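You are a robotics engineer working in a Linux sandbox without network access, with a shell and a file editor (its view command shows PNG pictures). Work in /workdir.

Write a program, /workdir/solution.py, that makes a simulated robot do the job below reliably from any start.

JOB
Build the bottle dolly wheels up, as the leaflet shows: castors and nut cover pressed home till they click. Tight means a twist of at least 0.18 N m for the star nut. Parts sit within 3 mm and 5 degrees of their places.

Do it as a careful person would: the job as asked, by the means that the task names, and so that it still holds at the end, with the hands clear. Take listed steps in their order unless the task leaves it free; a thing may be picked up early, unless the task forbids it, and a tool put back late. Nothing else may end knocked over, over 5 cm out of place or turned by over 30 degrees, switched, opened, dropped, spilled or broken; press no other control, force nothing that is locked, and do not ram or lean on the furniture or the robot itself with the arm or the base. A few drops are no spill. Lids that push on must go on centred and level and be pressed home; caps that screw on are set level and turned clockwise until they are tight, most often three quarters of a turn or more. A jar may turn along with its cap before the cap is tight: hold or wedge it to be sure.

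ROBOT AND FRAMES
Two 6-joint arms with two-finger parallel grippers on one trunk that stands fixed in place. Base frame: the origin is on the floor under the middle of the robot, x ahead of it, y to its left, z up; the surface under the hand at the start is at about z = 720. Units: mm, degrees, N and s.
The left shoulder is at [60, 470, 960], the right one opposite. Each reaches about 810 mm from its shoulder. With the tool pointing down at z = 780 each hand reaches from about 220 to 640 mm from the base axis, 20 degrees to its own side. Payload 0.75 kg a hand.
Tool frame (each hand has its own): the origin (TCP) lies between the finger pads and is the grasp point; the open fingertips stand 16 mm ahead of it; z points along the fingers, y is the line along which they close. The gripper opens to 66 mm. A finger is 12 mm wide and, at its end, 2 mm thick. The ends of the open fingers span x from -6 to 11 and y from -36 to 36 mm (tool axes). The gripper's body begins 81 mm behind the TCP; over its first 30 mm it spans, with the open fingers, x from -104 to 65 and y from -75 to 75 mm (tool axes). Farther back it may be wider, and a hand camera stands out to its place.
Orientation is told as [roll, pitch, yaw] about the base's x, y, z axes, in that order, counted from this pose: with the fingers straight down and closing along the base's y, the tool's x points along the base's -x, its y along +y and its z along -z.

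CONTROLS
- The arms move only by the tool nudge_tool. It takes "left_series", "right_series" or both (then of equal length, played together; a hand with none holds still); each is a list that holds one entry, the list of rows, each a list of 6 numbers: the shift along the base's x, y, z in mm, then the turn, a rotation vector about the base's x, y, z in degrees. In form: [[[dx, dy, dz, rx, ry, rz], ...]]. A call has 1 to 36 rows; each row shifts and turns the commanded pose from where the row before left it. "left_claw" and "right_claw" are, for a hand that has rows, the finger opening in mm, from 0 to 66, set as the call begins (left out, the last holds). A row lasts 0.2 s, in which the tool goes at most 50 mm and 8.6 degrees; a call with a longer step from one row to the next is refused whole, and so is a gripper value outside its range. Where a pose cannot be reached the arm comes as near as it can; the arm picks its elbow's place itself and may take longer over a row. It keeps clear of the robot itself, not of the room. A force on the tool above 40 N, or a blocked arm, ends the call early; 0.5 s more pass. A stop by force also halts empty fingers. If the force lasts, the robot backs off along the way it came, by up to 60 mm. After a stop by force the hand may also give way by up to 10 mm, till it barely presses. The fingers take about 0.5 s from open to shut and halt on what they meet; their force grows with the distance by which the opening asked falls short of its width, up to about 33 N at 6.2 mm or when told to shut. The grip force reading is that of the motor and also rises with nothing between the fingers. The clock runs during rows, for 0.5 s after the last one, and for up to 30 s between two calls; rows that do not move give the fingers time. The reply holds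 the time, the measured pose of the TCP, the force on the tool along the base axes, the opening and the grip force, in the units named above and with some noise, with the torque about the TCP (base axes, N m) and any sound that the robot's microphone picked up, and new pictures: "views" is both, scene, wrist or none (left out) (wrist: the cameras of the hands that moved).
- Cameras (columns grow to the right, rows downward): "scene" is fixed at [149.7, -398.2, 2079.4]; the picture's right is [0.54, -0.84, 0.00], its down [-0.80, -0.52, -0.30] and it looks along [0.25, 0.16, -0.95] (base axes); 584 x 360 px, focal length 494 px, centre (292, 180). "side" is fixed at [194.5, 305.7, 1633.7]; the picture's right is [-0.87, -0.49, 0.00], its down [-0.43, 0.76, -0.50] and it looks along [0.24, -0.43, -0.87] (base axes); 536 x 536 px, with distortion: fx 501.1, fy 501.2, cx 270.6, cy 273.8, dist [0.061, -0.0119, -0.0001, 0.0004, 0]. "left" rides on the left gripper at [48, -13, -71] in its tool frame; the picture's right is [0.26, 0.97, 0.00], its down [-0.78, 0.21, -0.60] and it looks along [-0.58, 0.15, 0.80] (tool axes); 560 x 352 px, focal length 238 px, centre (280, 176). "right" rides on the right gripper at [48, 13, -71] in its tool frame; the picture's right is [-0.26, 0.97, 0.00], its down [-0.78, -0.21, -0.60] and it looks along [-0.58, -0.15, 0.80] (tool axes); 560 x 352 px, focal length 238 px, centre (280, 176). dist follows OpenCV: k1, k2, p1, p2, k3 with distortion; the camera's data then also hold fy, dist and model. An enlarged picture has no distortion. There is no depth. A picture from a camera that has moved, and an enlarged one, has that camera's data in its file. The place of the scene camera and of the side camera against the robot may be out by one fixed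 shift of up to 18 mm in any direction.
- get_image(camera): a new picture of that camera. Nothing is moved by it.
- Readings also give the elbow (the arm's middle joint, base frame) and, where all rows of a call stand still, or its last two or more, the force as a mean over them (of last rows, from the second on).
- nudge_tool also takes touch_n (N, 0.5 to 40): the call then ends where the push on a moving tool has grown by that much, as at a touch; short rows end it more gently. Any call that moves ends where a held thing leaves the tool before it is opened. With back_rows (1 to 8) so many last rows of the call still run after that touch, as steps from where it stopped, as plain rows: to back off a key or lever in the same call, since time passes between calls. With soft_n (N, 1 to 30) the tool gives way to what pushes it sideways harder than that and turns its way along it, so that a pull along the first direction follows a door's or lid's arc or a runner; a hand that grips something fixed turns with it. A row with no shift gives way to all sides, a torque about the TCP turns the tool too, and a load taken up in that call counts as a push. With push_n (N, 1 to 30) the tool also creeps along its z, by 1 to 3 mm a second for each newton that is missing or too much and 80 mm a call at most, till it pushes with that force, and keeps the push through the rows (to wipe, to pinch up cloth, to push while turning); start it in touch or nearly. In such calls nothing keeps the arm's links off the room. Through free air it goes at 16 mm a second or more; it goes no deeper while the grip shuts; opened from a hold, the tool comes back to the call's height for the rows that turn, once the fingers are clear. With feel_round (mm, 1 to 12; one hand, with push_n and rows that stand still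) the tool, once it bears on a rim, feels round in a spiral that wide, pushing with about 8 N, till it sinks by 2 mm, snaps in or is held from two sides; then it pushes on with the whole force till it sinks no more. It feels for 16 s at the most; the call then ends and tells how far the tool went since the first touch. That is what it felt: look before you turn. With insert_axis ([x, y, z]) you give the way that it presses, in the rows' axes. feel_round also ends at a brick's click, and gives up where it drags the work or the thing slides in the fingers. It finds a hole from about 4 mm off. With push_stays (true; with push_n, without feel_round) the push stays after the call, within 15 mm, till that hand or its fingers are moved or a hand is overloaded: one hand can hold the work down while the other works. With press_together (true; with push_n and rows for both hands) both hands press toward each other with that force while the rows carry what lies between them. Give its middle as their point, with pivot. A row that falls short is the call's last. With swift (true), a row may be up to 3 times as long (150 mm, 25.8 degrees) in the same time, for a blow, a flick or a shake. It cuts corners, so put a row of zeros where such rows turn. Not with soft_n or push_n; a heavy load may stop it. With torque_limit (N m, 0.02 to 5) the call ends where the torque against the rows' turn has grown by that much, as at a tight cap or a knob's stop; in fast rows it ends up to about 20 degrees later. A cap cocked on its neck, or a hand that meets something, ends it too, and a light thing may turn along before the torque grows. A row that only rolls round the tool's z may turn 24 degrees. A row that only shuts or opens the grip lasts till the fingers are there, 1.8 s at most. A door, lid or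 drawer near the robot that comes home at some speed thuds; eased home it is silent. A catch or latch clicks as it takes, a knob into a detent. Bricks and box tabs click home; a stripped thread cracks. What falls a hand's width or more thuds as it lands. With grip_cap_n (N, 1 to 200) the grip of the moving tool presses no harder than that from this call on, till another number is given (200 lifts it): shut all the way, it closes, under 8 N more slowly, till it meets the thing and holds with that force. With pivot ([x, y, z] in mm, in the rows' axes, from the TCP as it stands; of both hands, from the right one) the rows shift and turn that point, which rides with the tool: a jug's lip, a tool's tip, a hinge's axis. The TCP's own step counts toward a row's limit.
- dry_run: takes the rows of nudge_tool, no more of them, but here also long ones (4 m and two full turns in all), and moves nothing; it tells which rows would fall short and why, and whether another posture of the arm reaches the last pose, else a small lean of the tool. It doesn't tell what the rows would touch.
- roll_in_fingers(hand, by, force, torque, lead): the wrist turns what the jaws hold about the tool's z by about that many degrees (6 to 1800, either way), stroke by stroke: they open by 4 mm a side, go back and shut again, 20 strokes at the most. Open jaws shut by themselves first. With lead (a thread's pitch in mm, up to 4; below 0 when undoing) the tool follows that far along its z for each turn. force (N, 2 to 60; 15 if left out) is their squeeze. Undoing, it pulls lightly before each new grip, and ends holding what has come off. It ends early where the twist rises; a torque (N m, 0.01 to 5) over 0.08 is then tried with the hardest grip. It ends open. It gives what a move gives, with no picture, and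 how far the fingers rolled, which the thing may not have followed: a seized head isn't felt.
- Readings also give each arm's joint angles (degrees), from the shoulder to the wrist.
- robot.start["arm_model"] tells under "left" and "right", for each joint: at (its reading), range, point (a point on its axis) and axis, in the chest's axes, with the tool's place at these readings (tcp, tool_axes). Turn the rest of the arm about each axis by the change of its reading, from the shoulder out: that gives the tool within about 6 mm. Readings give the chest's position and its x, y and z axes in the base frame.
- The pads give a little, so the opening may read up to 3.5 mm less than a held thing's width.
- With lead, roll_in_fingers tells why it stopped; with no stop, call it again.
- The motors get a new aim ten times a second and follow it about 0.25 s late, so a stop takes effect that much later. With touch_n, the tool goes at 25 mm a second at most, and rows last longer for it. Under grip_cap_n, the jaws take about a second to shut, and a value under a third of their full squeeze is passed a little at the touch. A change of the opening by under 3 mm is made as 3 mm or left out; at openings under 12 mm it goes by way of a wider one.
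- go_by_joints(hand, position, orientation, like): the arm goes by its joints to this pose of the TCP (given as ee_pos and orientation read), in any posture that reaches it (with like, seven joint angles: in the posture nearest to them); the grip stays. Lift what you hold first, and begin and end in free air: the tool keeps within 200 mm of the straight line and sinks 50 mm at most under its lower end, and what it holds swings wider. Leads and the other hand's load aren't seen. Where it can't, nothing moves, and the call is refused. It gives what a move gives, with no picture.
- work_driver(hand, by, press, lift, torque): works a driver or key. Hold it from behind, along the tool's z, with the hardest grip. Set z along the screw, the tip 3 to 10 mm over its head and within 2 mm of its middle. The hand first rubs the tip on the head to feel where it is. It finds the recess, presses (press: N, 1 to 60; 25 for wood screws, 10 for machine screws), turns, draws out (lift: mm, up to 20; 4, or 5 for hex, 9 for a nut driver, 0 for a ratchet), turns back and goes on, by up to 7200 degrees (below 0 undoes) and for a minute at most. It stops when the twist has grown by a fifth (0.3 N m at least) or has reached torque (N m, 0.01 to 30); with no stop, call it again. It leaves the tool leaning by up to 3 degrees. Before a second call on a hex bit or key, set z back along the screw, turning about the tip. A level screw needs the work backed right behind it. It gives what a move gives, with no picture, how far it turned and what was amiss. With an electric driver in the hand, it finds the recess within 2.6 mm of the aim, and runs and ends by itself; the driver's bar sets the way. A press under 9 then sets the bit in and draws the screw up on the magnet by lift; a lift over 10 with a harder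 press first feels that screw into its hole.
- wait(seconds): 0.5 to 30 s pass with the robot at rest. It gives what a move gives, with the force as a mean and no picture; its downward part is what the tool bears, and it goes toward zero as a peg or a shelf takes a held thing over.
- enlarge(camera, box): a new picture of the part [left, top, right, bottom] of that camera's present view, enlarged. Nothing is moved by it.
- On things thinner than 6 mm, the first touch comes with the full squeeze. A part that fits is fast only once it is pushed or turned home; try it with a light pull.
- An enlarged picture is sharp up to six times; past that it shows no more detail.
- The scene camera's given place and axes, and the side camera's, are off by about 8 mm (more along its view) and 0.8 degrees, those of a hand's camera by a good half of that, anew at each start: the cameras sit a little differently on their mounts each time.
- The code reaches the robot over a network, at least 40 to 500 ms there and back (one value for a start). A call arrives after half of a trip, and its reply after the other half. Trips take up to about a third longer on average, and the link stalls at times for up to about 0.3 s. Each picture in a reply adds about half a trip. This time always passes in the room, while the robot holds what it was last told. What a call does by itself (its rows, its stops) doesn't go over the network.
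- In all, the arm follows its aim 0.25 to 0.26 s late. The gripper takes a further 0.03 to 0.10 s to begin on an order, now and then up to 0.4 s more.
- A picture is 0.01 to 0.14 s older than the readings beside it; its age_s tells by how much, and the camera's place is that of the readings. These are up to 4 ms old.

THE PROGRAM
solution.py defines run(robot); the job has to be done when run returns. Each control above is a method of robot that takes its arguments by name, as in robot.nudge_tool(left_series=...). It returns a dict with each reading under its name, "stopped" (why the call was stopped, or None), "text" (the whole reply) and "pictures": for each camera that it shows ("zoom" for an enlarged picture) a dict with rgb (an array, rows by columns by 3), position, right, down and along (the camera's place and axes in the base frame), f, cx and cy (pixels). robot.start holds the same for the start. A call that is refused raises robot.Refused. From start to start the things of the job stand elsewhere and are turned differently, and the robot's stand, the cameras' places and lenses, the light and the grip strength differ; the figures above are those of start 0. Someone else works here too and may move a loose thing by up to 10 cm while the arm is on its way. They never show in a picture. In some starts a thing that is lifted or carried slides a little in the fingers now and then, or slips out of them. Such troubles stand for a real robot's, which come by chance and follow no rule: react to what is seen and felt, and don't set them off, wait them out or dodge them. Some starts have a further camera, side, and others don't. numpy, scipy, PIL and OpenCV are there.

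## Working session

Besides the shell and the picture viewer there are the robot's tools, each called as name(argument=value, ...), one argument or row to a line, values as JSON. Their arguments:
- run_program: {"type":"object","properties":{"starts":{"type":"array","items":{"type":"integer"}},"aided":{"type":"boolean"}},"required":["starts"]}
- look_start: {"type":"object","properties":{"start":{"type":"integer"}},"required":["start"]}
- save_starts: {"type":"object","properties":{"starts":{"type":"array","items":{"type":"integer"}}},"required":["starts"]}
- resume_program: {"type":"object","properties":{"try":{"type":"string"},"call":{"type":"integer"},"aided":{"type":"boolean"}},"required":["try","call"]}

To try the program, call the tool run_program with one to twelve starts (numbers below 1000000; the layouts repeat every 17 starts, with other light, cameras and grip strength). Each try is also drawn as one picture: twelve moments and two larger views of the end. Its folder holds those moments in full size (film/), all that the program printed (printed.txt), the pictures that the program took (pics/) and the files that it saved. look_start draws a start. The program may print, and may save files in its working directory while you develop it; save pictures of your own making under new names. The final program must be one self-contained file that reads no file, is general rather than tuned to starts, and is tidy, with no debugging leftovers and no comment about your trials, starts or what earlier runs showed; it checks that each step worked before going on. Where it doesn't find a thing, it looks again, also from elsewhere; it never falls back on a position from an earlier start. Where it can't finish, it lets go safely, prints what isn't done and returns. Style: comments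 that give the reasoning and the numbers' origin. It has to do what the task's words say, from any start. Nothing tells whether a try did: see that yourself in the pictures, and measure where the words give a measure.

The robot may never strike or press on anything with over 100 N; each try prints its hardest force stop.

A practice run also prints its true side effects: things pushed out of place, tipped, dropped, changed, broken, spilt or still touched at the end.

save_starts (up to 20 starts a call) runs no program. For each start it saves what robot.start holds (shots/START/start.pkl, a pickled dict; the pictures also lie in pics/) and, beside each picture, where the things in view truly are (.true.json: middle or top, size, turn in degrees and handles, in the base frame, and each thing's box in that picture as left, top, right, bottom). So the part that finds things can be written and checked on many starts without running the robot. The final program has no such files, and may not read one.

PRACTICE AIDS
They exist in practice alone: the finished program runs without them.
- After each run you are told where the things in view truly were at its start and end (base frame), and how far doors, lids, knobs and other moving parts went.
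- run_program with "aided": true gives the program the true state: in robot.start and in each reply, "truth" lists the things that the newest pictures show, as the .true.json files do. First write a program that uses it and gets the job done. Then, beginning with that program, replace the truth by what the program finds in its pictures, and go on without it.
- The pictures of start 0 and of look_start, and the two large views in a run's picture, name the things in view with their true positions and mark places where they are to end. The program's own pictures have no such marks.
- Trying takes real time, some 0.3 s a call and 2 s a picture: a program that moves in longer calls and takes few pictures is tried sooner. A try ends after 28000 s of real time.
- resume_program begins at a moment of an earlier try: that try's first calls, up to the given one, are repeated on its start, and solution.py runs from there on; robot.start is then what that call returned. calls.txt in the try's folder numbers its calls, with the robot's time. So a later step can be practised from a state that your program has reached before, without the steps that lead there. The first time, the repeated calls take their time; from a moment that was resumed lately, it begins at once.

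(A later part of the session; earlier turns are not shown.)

```bash
cd /workdir; ls; ls runs | tail -20; wc -l src/*.py
```

```text
cams.pkl
data
dev
pics
runs
shots
solution.py
src
start0
view
048_start99
049_start68
049_start81
049_start84
049_start87
049_start90
049_start94
050_start89
051_start102
051_start104
051_start105
051_start107
051_start108
051_start109
051_start110
051_start111
051_start112
051_start114
051_start115
051_start117
   122 src/a_geom.py
   141 src/b_shape.py
   143 src/c_parts.py
   296 src/d_vision.py
   278 src/e_hand.py
   122 src/f_bench.py
   247 src/g_look.py
   117 src/h_calibrate.py
   307 src/i_handle.py
   240 src/j_dolly.py
   390 src/k_job.py
  2403 total
```

```bash
cd /workdir; grep -E 'STEP|ENTER|SEATED|SETBACK|CRASH|cal |mis ' runs/051_start105/dev.log | grep -v TEXT | cut -c1-220 | head -90
```

```text
[24 48] cal [ -0.01   0.07   0.21   0.49   1.46  -1.78  -0.01  -3.28  -6.69   0.    -0.02  -0.11 398.17 -59.06 717.4   23.44] sd [ 2.45  0.09  0.07  0.02  0.05  0.5   0.56  0.34  0.28  0.05  0.29  0.39 17.59 14.45  0.69 
[28 54] STEP calibrate right 72s cpu 4s
[61 54] STEP take_stock  114s cpu 24s
[81 114] STEP site_hub  40s cpu 1s
[104 163] cal [  0.21  -0.39  -0.11  -2.3   -0.33  -1.7    0.09  -1.77 -16.31  -0.05   0.35   0.18 374.64 -44.2  721.35  23.48] sd [ 2.44  0.1   0.07  0.03  0.04  0.5   0.61  0.3   0.37  0.05  0.3   0.39 21.92 13.35  0.7
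[108 168] STEP calibrate left 67s cpu 4s
[114 168] STEP g arm 5 [(n 10s cpu 2s
[128 196] mis [-62.92  97.    51.46   0.2    0.52  -0.1 ]
[136 209] mis [-1.54 -1.03 26.94  0.01 -0.51  0.15]
[139 212] mis [-2.81 -1.4  27.28  0.03 -0.09  0.15]
[144 219] mis [-1.79 -1.9  28.25  0.14  0.05 -0.62]
[147 223] ENTER arm [-1.5  0. ] False [ 1.65 -0.78 20.02 -0.4  -0.25 -0.57]
[153 232] mis [-1.87 -2.16 28.62 -0.22 -0.32 -0.1 ]
[156 235] mis [-2.31 -1.04 27.16  0.26 -0.09  0.32]
[159 238] mis [-2.79 -2.4  29.13 -0.05 -0.02 -0.38]
[162 242] ENTER arm [-1.5  0. ] False [ 0.44 -0.31 19.99 -0.53 -0.08 -0.26]
[165 244] mis [ 0.75 -3.6  26.92  0.19 -0.06  0.02]
[169 249] mis [-1.73 -2.88 28.    0.26 -0.1  -0.04]
[175 259] mis [-2.35 -2.25 26.17  0.2  -0.18 -0.45]
[178 263] ENTER arm [0.1 0. ] False [ 0.73 -0.31 20.03 -0.28 -0.42 -0.48]
[185 275] mis [-2.65 -0.61 27.57  0.13 -0.01 -0.43]
[190 282] mis [-3.09 -0.67 28.24 -0.06 -0.34 -0.2 ]
[193 284] mis [-2.92 -0.2  28.97  0.13 -0.17  0.15]
[196 287] mis [-1.52  1.13 12.96  0.25 -0.09 -0.33]
[196 287] ENTER arm [-3.1  0. ] True [-1.52  1.13 12.96  0.25 -0.09 -0.33]
[203 295] SEATED arm True [ 0.84  1.52  0.54 -1.41 -1.15 -1.15]
[203 295] STEP add arm 1 220s cpu 4s
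[216 316] mis [ 73.97  42.23 112.79  -0.36  -0.09  -0.21]
[224 330] mis [-0.42 -1.64 29.26  0.23 -0.09 -0.08]
[231 341] mis [-0.13 -0.   28.87 -0.38 -0.09  0.07]
[234 344] mis [-0.65 -0.4  12.42 -0.86  0.13  0.2 ]
[234 344] ENTER arm [-1.5  0. ] True [-0.65 -0.4  12.42 -0.86  0.13  0.2 ]
[241 352] SEATED arm True [-0.43 -0.47  0.9   0.22 -1.21 -0.13]
[241 352] STEP add arm 2 110s cpu 2s
[254 374] mis [-118.45    1.     80.55    0.3    -0.09    0.08]
[262 388] mis [-4.62 -0.51 27.22 -0.11 -0.13 -0.  ]
[267 395] mis [-4.2  -2.47 28.97  0.05 -0.25  0.22]
[270 398] mis [-4.97 -1.68 27.94  0.04 -0.18  0.21]
[273 402] ENTER arm [-1.5  0. ] False [-0.18  0.83 18.67 -0.07 -0.01  0.29]
[277 407] mis [-1.17 -3.53 26.34  0.   -0.25 -1.8 ]
[284 418] mis [-5.78 -2.38 24.67  0.61  0.19 -0.24]
[289 426] mis [-3.99 -1.31 26.92  0.39 -0.   -0.34]
[292 430] ENTER arm [-1.5  0. ] False [ 0.68  0.22 20.49  0.02 -0.05 -0.25]
[296 435] mis [-2.1  -3.69 29.02 -0.28 -0.19 -0.37]
[299 437] mis [-3.45 -2.22 25.93  0.06 -0.09  0.03]
[302 440] mis [-2.23 -4.06 27.29 -0.27 -0.41  0.04]
[305 444] ENTER arm [0.1 0. ] False [ 1.59 -1.48 21.07 -0.61 -0.48 -0.05]
[308 447] mis [-6.16 -1.06 26.32  0.27 -0.18 -0.39]
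[312 452] mis [-5.05 -1.2  28.01  0.3  -0.14 -0.2 ]
[315 455] mis [-5.59 -0.25 28.14  0.16 -0.25 -0.14]
[318 459] ENTER arm [-3.1  0. ] False [-0.75  1.57 21.86 -0.22 -0.27 -0.09]
[321 461] mis [ 59.48 100.75  47.54   0.43   0.5   -2.  ]
[326 467] mis [-2.19 -1.   26.76 -0.21 -0.15 -0.05]
[331 474] mis [-3.43 -1.9  27.79 -0.13 -0.26  0.15]
[335 480] mis [-3.4  -1.08 27.88  0.14 -0.1   0.02]
[338 484] ENTER arm [-1.5  1.2] False [ 1.18  0.99 20.59 -0.21 -0.12  0.08]
[345 495] mis [-3.64 -4.86 27.53 -0.06 -0.16 -1.01]
[351 505] mis [-4.54 -3.1  26.69  0.2  -0.22 -0.02]
[354 507] mis [-4.9  -2.32 26.67  0.06 -0.25 -0.03]
[357 512] ENTER arm [-1.5 -1.2] False [-1.47  0.41 22.41 -0.06 -0.08  0.01]
[362 519] mis [-1.09 -4.02 27.94  0.16 -0.09  0.17]
[366 524] mis [-3.1  -3.75 26.41  0.35  0.28 -0.27]
[369 526] mis [-2.29 -3.11 26.5  -0.16 -0.41  0.22]
[372 531] ENTER arm [1.3 0. ] False [ 1.45 -1.09 20.75 -0.42 -0.33  0.15]
[375 533] mis [-5.15 -0.91 27.17  0.15 -0.09 -0.69]
[378 536] mis [-5.89 -0.06 27.42 -0.16 -0.24 -0.64]
[383 543] mis [-6.43  0.81 26.1   0.18 -0.25  0.08]
[386 547] ENTER arm [-4.3  0. ] False [-2.45  2.73 22.04 -0.14 -0.25  0.09]
[386 547] SETBACK the arm would not go onto its seat
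[389 550] mis [ -3.77 119.29  49.17   0.44   0.26   0.04]
[394 556] mis [-1.54 -1.73 28.52 -0.06 -0.67  0.17]
[398 561] mis [-4.21 -2.18 24.37  0.09 -0.25 -0.03]
[403 568] mis [-4.07 -2.22 26.93 -0.08 -0.19 -0.23]
[406 572] ENTER arm [-1.5  0. ] False [-1.12  1.02 22.36 -0.23 -0.02 -0.21]
[412 582] mis [-3.18 -3.31 28.64  0.03 -0.21  0.08]
[416 586] mis [-4.08 -2.06 27.6   0.   -0.18 -0.14]
[421 594] mis [-3.1  -2.28 28.71  0.04 -0.2  -0.16]
[424 598] ENTER arm [-1.5  0. ] False [ 1.2  -0.49 20.35 -0.36 -0.23 -0.04]
[428 603] mis [-1.66 -3.3  27.53  0.01 -0.07 -0.27]
[431 606] mis [-2.45 -3.67 27.68 -0.09 -0.13 -0.42]
[434 608] mis [-2.91 -2.43 26.06  0.3  -0.29  0.16]
[437 613] ENTER arm [0.1 0. ] False [ 0.8  -0.29 20.69  0.13 -0.24  0.28]
[440 615] mis [-3.81 -0.97 28.38  0.15 -0.33 -0.61]
[444 620] mis [-4.81 -1.48 26.98  0.29  0.13 -0.13]
[450 630] mis [-4.37 -0.15 27.19 -0.02 -0.28 -0.12]
[453 634] ENTER arm [-3.1  0. ] False [-0.09  1.3  20.24 -0.51 -0.38  0.01]
[456 636] mis [ -0.04 110.91  50.35   0.24   0.43  -1.76]
[460 640] mis [-0.38 -0.88 27.11  0.21 -0.45  0.05]
[464 645] mis [-3.21 -0.5  26.77  0.36  0.18 -0.13]
[468 650] mis [-2.6  -1.72 28.24 -0.28  0.01 -0.02]
```

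```bash
cd /workdir; cat src/j_dolly.py src/h_calibrate.py
```

```text
# ---------------------------------------------------------------------------------------------
# The dolly as far as it is built: where it stands, and bringing parts to their seats on it.
# ---------------------------------------------------------------------------------------------

class Seat:
    """A place for a part: its pose on the member that bears it, and the point of the part that has
    to find the way in. That point is still clear at the height mouth above its place; it is known
    to be in when it is lower than entered and less than slack aside. A part that is held far from
    that point tips when it is held up, and so seems lower by give mm for each newton."""

    def __init__(self, kind, bearer, at, mouth, entered, slack=4.0, point=(0, 0, 0), give=0.0):
        self.kind, self.bearer, self.at, self.point = kind, bearer, at, np.array(point)
        self.mouth, self.entered, self.slack, self.give = mouth, entered, slack, give
        self.part = None


class Builder(Handler):
    def __init__(self, robot):
        super().__init__(robot)
        self.hub = Thing(HUB, pose())
        self.members = [self.hub]  # with poses in the dolly's frame

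    @property
    def dolly(self):
        return next(thing for thing in self.things if thing.kind.name in ('hub', 'dolly'))

    def mounted(self, kind):
        return [member for member in self.members if member.kind is kind]

    def target(self, seat, like=None):
        """A seat's pose; for a part that may be turned anyhow, with the turn of like."""
        where = self.dolly.pose @ seat.bearer.pose @ seat.at
        return where if like is None or seat.kind.repeats == 1 else nearest_turn(where, like, 0)

    def rebuild(self):
        dolly = self.dolly
        dolly.kind = assembly([(member.kind, member.pose) for member in self.members])
        dolly.shape = dolly.kind.shape

    def misfit(self, thing, seat):
        """The shift and turn by which a part is off a seat."""
        return offset(thing.pose, self.target(seat, thing.pose), seat.point)

    def engaged(self, thing, seat, push=0.0):
        off = self.misfit(thing, seat)
        return (np.linalg.norm(off[:2]) < seat.slack and -4 < off[2] < seat.entered - seat.give * push
                and np.linalg.norm(off[3:5]) < 15)

    def seated(self, thing, seat):
        """The task allows 3 mm and 5 degrees."""
        off = offset(thing.pose, self.target(seat, thing.pose), thing.shape.centre)
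        return np.linalg.norm(off[:2]) < 3 and abs(off[2]) < 3 and np.linalg.norm(off[3:]) < 4.5

    def track(self, hand, seat):
        """Refits the dolly in a picture of a seat's surroundings, and then by itself the member
        that bears the seat, as each has some play. Returns the dolly's sighting. The end of one
        arm is enough to follow a dolly that has stayed put, but not one that has turned."""
        dolly, reach = self.dolly, 50 + seat.kind.shape.radius
        picture = hand.picture(place(self.target(seat), seat.point) + box((-reach, reach), (-reach, reach), (0,)))
        picture = picture.behind(self.in_the_way(picture, dolly.centre, dolly.shape.radius, dolly))
        level = dolly.at_rest
        whole = unmoved = fit(picture, dolly.shape, dolly.pose, (3, 3, 1, 0.1, 0.1, 0.4), level, 2.5)
        # Pressing may have shifted it by some mm, and screwing turned it. Such a fit has to be
        # clearly better, since the arms' grooves look much like their sides.
        steps = [(*shift, 0, 0, 0, 0) for radius in (4, 9) for shift in circle(radius, step=180 / radius + 15)[1:]]
        steps += [(0, 0, 0, 0, 0, turn) for turn in (-4, 4, -9, 9, -15, 15)]
        for step in steps:
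            if whole.weakest > 0.6 or whole.seen < GLIMPSE / 2:
                break
            spread = (6, 6, 1, 0.1, 0.1, 1.5 + abs(step[5]))
            sighting = fit(picture, dolly.shape, moved(dolly.pose, np.array(step), np.zeros(3)), spread, level, 3.5)
            whole = max(whole, sighting, key=lambda s: (s.score + 0.03 * (s is unmoved)) * (s.seen > whole.seen / 2))
        if convincing(whole, GLIMPSE):
            dolly.pose = whole.pose
            self.refit(picture, seat.bearer)
        return whole

    def sight(self, hand, seat):
        """Brings the dolly's pose up to date, however far it has moved within the picture."""
        return (convincing(self.track(hand, seat), GLIMPSE)
                or self.locate(hand, self.dolly) and convincing(self.track(hand, seat), GLIMPSE))

    def refit(self, picture, member):
        frame = self.dolly.pose
        view = picture.behind([(m.shape, frame @ m.pose) for m in self.members if m is not member])
        sighting = fit(view, member.shape, frame @ member.pose, (1.5, 1.5, 0.02, 0.02, 0.02, 1), capture=2.5)
        if convincing(sighting):
            member.pose = inv(frame) @ sighting.pose

    def survey(self, hand):
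        """Looks at the whole dolly, and refits each of its members."""
        self.view(hand, self.dolly.centre, 230)
        if not self.locate(hand, self.dolly):
            raise Lost(self.dolly)
        picture = hand.picture(self.dolly.surround(5))
        for member in self.members:
            self.refit(picture, member)
        self.rebuild()

    def leeway(self, spots):
        """How far the finished dolly would be from the nearest other thing, at each of these spots."""
        return np.min([cKDTree(place(t.pose, t.shape.skin)[:, :2]).query(spots[..., :2])[0]
                       for t in self.things if t not in (self.dolly, self.left.load, self.right.load)], 0) - DOLLY_RADIUS

    def best_spot(self):
        """Where to build: the right hand must reach the middle upright, to press and turn there;
        the dolly must be free to turn; and the nearer to the left hand the better. Other people's
        things may lie beyond the place where the hub was found."""
        spots = box(np.arange(250, 620, 5), np.arange(-220, 150, 5), (TABLE,))
        # The table's edge is not seen, but it is no farther off than the trays' near corners.
        edge = min(place(t.pose, t.shape.hull)[:, 0].min() for t in self.all(TRAY) + self.all(RACK))
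        right, left = (np.linalg.norm((spots - SHOULDERS[side])[:, :2], axis=1) for side in ('right', 'left'))
        front = max(edge - 10, 235) + ARM_RADIUS + SOCKET_X
        shortfalls = [22 - self.leeway(spots), right - 555, front - spots[:, 0], spots[:, 0] - max(self.first_x, front) - 15]
        return spots[np.argmin(left + sum(np.maximum(s, 0) ** 2 for s in shortfalls) / 4)]

    def slide(self, hand, goal, rise=-2):
        """With the fingers on the dolly, slides and turns it on the table. As a rule they bear down
        a little, so as not to lift an arm off its peg."""
        dolly = self.dolly
        start, grip = dolly.pose, inv(dolly.pose) @ hand.tool
        change = offset(goal, start, np.zeros(3)) * [1, 1, 0, 0, 0, 1]
        count = int(max(np.linalg.norm(change[:3]) / 10, abs(change[5]) / 5)) + 1
        hand.follow([hand.joints(shifted(moved(start, change * k / count, np.zeros(3)), rise * UP) @ grip)
                     for k in range(1, count + 1)], pace=12, rest=1)
        dolly.pose = moved(start, offset(hand.tool @ inv(grip), start, np.zeros(3)) * [1, 1, 0, 0, 0, 1], np.zeros(3))

    def vantages(self, hand, seat, tool):
        """Postures near a tool pose from which the camera sees a seat past the load."""
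        bearer = self.dolly.pose @ seat.bearer.pose
        marks = place(bearer, thinned(seat.bearer.shape.points, 150))
        weights = 1 / (30 + np.linalg.norm(marks - place(self.target(seat), seat.point), axis=1))
        options = []
        for radius, angle, height in itertools.product((35, 60, 85, 115), range(0, 360, 30), (0, 30, 60)):
            there = shifted(tool, rz(angle) @ [radius, 0, height])
            if np.isfinite(hand.strain(there)):
                view = View(hand.lens, there @ hand.mount, hand.fingers(there) + [(hand.load.shape, there @ hand.hold)])
                seen = np.average(view.shows(marks), weights=weights)
                options.append(((radius + height) / 600 - seen + 0.2 * hand.strain(there), hand.joints(there)))
        return (q for _, q in sorted(options, key=lambda option: option[0]) if self.room(hand, q) > 8)

    def take_aim(self, hand, seat, target):
        """Looks at the seat from beside it, and at the load."""
        over = shifted(target, (seat.mouth + 30) * UP) @ inv(hand.hold)
        for q in itertools.islice(self.vantages(hand, seat, over), 0, 9, 4):
            self.go(hand, q, 2)
            held = self.measure_hold(hand)
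            if self.sight(hand, seat) and held:
                return
        raise Lost(self.dolly) if held else Setback(f'the {seat.kind.name} is not to be seen in the fingers')

    def hover(self, hand, seat, target, aside):
        """Brings the load 4 mm over its seat's mouth, and aside of it by so much outward from the
        shoulder and to the left. Looks from there correct the aim. Returns the step down to the mouth."""
        outward = unit((target[:3, 3] - SHOULDERS[hand.side]) * [1, 1, 0])
        bias = aside[0] * outward + aside[1] * np.cross(UP, outward)
        for _ in range(3):
            mouth = shifted(self.target(seat, target), seat.mouth * UP + bias) @ inv(hand.hold)
            if np.linalg.norm(mouth[:3, 3] - hand.tool[:3, 3]) > 30:
                self.go(hand, hand.joints(shifted(mouth, 25 * UP)))
            step = hand.line_up(mouth, -UP, 4, place(hand.hold, seat.point))
            self.measure_hold(hand)
            sighting = self.track(hand, seat)
            if sighting.seen > 0.14 and not convincing(sighting, GLIMPSE):
                self.lift(hand, 25)
                raise Lost(self.dolly)
            off = self.misfit(hand.load, seat)[:3] - bias
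            if np.linalg.norm(off[:2] - outward[:2] * (off @ outward) / 2) < 0.8:
                break
        return unit(step) * max(off[2] - seat.mouth, 0)

    def enter(self, hand, seat, target, aside):
        """Lowers the load a little way into its seat, and returns whether it went in. The load may
        tip in the fingers instead, so a look has to tell how far it has got."""
        for step in (self.hover(hand, seat, target, aside) - (seat.mouth - seat.entered + 3) * UP, -3 * UP):
            hand.check(hand.shift(step, pace=2.5))
            if hand.clicked:
                return True
            if self.misfit(hand.load, seat)[2] > seat.entered + 1.8:
                break
            self.measure_hold(hand)
            self.track(hand, seat)
            if self.engaged(hand.load, seat, max(hand.force[2] - 2.5, 0)):  # friction reads as 2.5 N
                return True
        self.lift(hand, 12)
        return False

    def insert(self, hand, seat, target, short=0.5):
        """Gets the load into the mouth of its seat, trying round the seat's place if need be. A hand
        that is held up slides away from its shoulder as its aim sinks on; so it starts a little short."""
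        if self.engaged(hand.load, seat):
            return
        for attempt, aside in enumerate(((0, 0), (0, 0), (4, 0), (-4, 0), (0, 3), (0, -3), (7, 0), (-7, 0))):
            if attempt % 4 == 0:
                self.take_aim(hand, seat, target)
            if self.enter(hand, seat, target, np.multiply(aside, seat.slack / 10) - (short, 0)):
                return
        raise Setback(f'the {seat.kind.name} would not go onto its seat')

    def lower(self, hand, seat):
        """Lowers the load onto its seat. If it binds, it is rocked down."""
        hand.check(hand.shift(-UP * (self.misfit(hand.load, seat)[2] + 2), pace=4))
        if self.misfit(hand.load, seat)[2] > 3:
            target = self.target(seat, hand.load.pose)
            turns = 2 * np.vstack([np.eye(3), -np.eye(3), np.zeros(3)])
            hand.check(hand.press([moved(target, np.r_[0, 0, 0, turn], seat.point) @ inv(hand.hold) for turn in turns], 6, 3))

    def bear_on(self, hand, seat, grip):
        """With the tool at this pose in its frame, presses a part down ever harder till it clicks,
        or till the fingers have slid past it. About three quarters of the push arrive. A push is
        never quite upright, and the dolly slides along with it by up to 7 mm."""
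        start = hand.tool @ inv(grip)
        for push in range(16, 53, 6):
            part = hand.tool @ inv(grip)
            target = self.target(seat, part)
            height = offset(part, target, seat.point)[2]
            slid = height < -3 or np.linalg.norm((part - start)[:2, 3]) > 10
            if hand.clicked or slid or not hand.press([shifted(target, height * UP) @ grip], push):
                break
        self.dolly.pose = shifted(self.dolly.pose, (hand.tool @ inv(grip) - start)[:3, 3] * [1, 1, 0])

    def count_in(self, thing, seat, where):
        seat.part = Thing(thing.kind, inv(self.dolly.pose) @ where)
        self.things.remove(thing)
        self.members.append(seat.part)
        self.rebuild()

    def confirm(self, hand, thing, seat):
        """Checks by a look that a part that was let go sits on its seat, and counts it in."""
        thing.pose = self.target(seat, thing.pose)
        for fresh_view in (False, True):
            if fresh_view:
                self.view(hand, thing.centre, 110, hand.q)
            if self.locate(hand, thing) and self.sight(hand, seat) and self.seated(thing, seat):
                where = self.target(seat, thing.pose)
                play = offset(thing.pose, where, seat.point) * [0.5, 0.5, 0, 0, 0, 1]
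                return self.count_in(thing, seat, moved(where, play, seat.point))
        raise Lost(thing)


# ---------------------------------------------------------------------------------------------
# Calibration. The joints read up to 4 degrees wrong, each by a constant amount, and the cameras
# sit a few mm off. Both follow from looking at the hub from several postures.
# ---------------------------------------------------------------------------------------------

class Calibration:
    """Unknown are six joint offsets, the camera's shift and turn on its mount, and the hub's
    x, y, z and yaw."""

    DOUBT = np.array([2.5] * 6 + [5] * 3 + [0.5] * 3 + [200, 200, 2.5, 60])
    NOISE = np.repeat([0.3, 0.1], 3)  # what this model leaves unexplained in a sighting

    def __init__(self, hand, hub):
        self.hand = hand
        self.prior = np.r_[np.zeros(12), hub[:2, 3], TABLE, heading(hub[:3, 0])]
        self.guess, self.covariance = self.prior, np.diag(self.DOUBT ** 2)
        self.reads, self.seen, self.weights, self.tints, self.misfit = [], [], [], [], 0.0

    @property
    def hub(self):
        return pose(self.guess[12:15], rz(self.guess[15]))

    def mount(self, guess):
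        return self.hand.given_mount @ pose(guess[6:9], rot(guess[9:12]))

    def misses(self, guess, reads, seen):
        hubs = forward(self.hand.side, reads + guess[:6]) @ self.mount(guess) @ seen
        return np.c_[(hubs[:, :3, :3] - np.eye(3)) @ HUB.shape.centre + hubs[:, :3, 3] - guess[12:15],
                     rotvec(hubs[:, :3, :3] @ rz(-guess[15]))]

    def add(self, picture, sighting):
        self.reads.append(self.hand.q)
        self.tints.append(picture.tint(HUB.shape, sighting.pose))
        self.seen.append(inv(picture.pose) @ HUB.nearest_twin(sighting.pose, self.hub))
        covariance = np.linalg.inv(sighting.information) + np.diag(self.NOISE ** 2)
        self.weights.append(np.linalg.cholesky(np.linalg.inv(covariance)).T)
        reads, seen, weights = np.array(self.reads), np.array(self.seen), np.array(self.weights)
        result = least_squares(lambda guess: np.r_[(weights @ self.misses(guess, reads, seen)[..., None]).ravel(),
                                                   (guess - self.prior) / self.DOUBT], self.guess)
        self.guess, self.covariance = result.x, np.linalg.inv(result.jac.T @ result.jac)
        self.misfit = np.sqrt(np.mean(result.fun ** 2))
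        self.hand.offsets, self.hand.mount = self.guess[:6].copy(), self.mount(self.guess)

    def telling_postures(self):
        """Postures that look at the hub, in the order of how much they would tell for their time."""
        axes = np.tile(VIEW_AXES, (3, 1, 1))
        backs = np.repeat([105, 150, 210], len(VIEW_AXES))
        tools = pose(place(self.hub, HUB.shape.centre) - backs[:, None] * axes[:, :, 2], axes)
        # The first looks keep higher, as the hand may yet be 40 mm lower than it reads.
        lowest = TABLE + (150 if len(self.reads) < 3 else 118)
        tools = tools[(self.hand.strain(tools) < 0.5) & (tools[:, 2, 3] > lowest)]
        reads, seen = self.hand.joints(tools), inv(tools @ self.hand.mount) @ self.hub
        slopes = np.stack([self.misses(self.guess + 0.01 * step, reads, seen) for step in np.eye(16)], -1)
        slopes = (slopes - self.misses(self.guess, reads, seen)[..., None]) / 0.01 / (2 * self.NOISE[:, None])
        gain = np.linalg.slogdet(np.eye(6) + slopes @ self.covariance @ np.swapaxes(slopes, 1, 2))[1]
        slant = angle_between((tools @ self.hand.mount)[:, :3, 3] - self.hub[:3, 3], UP)
        cost = 0.25 * travel_time(reads, self.hand.q) + (np.maximum(slant - 25, 0) / 15) ** 2 + 2 * strain(reads)
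        return reads[np.argsort(cost - gain)]


class Surveyor(Lookout):
    def spot_hub(self):
        """The hub's pose as the scene camera sees it, with the hands out of its way."""
        self.park(self.left, self.right)
        squares = [(*hub.centre[:2], 20) for hub in self.all(HUB)] + [(430, -40, 240), (430, -40, 400)]
        self.things = [thing for thing in self.things if thing.kind is not HUB]
        for square in squares:
            for hub in self.spot(self.overhead, HUB, square, 1):
                self.lens['white'] = self.overhead(hub.surround(5)).tint(HUB.shape, hub.pose)
                return hub.pose
        raise Setback('the hub is not in sight')

    def sight_hub(self, hand, calibration):
        hub, = self.all(HUB)
        hub.pose = calibration.hub
        for reach, slack in ((20, 0), (45, 28), (150, 42))[len(calibration.reads) < 3:]:
            picture = hand.picture(hub.surround(reach))
            guesses = [found for height in range(-slack, slack + 1, 14) for found in sweep(
                picture, HUB.shape, [shifted(s, height * UP) for s in HUB.usual], hub.centre, reach, 1)[:2]]
            guesses = [where for _, where in sorted(guesses, key=lambda found: -found[0])[:3]]
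            sighting = self.examine(picture, HUB.shape, guesses, (30, 30, 30, 8, 8, 8), hub, 6)
            if convincing(sighting):
                return calibration.add(picture, sighting)

    def calibrate(self, hand):
        """Calibrates a hand, and makes it agree with the scene camera about the hub. The first
        hand then sets the scene camera's place, and the scene camera that of the second."""
        before = self.spot_hub()
        if self.wall is None:
            self.first_x, self.wall = before[0, 3], pose([before[0, 3] + 150, -250, TABLE])
        hand.offsets, hand.base, hand.mount = np.zeros(6), np.zeros(3), hand.given_mount
        calibration, visited = Calibration(hand, before), []
        while len(calibration.reads) < 9 and len(visited) < 14 and calibration.misfit < 4:
            fresh = (q for q in calibration.telling_postures()[:400] if all(travel_time(q, v) > 0.3 for v in visited))
            goal = next((q for q in fresh if self.room(hand, q, 66) >= ROOM), None)
            if goal is None:
                break
            visited.append(goal)
            self.go(hand, goal, 3, 66)
            self.sight_hub(hand, calibration)
        after = HUB.nearest_twin(self.spot_hub(), calibration.hub)
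        if np.linalg.norm(after[:2, 3] - before[:2, 3]) > 3:
            raise Setback('the hub was moved while the hand looked at it')
        if len(calibration.reads) < 6 or calibration.misfit > 2.5:
            raise Setback(f'the looks of the {hand.side} hand at the hub do not agree')
        hand.lens['white'], hand.calibrated = np.median(calibration.tints, 0), True
        twist = wrap(heading(after[:3, 0]) - heading(calibration.hub[:3, 0]))
        hand.offsets[0] += twist
        hand.base = UP * (TABLE - calibration.hub[2, 3])
        seen = shifted(turned(calibration.hub, twist * UP, SHOULDERS[hand.side]), hand.base)
        if hand is self.right:
            self.scene = shifted(self.scene, seen[:3, 3] - after[:3, 3])
            self.all(HUB)[0].pose = seen
        else:
            hand.base += (after[:3, 3] - seen[:3, 3]) * [1, 1, 0]
```

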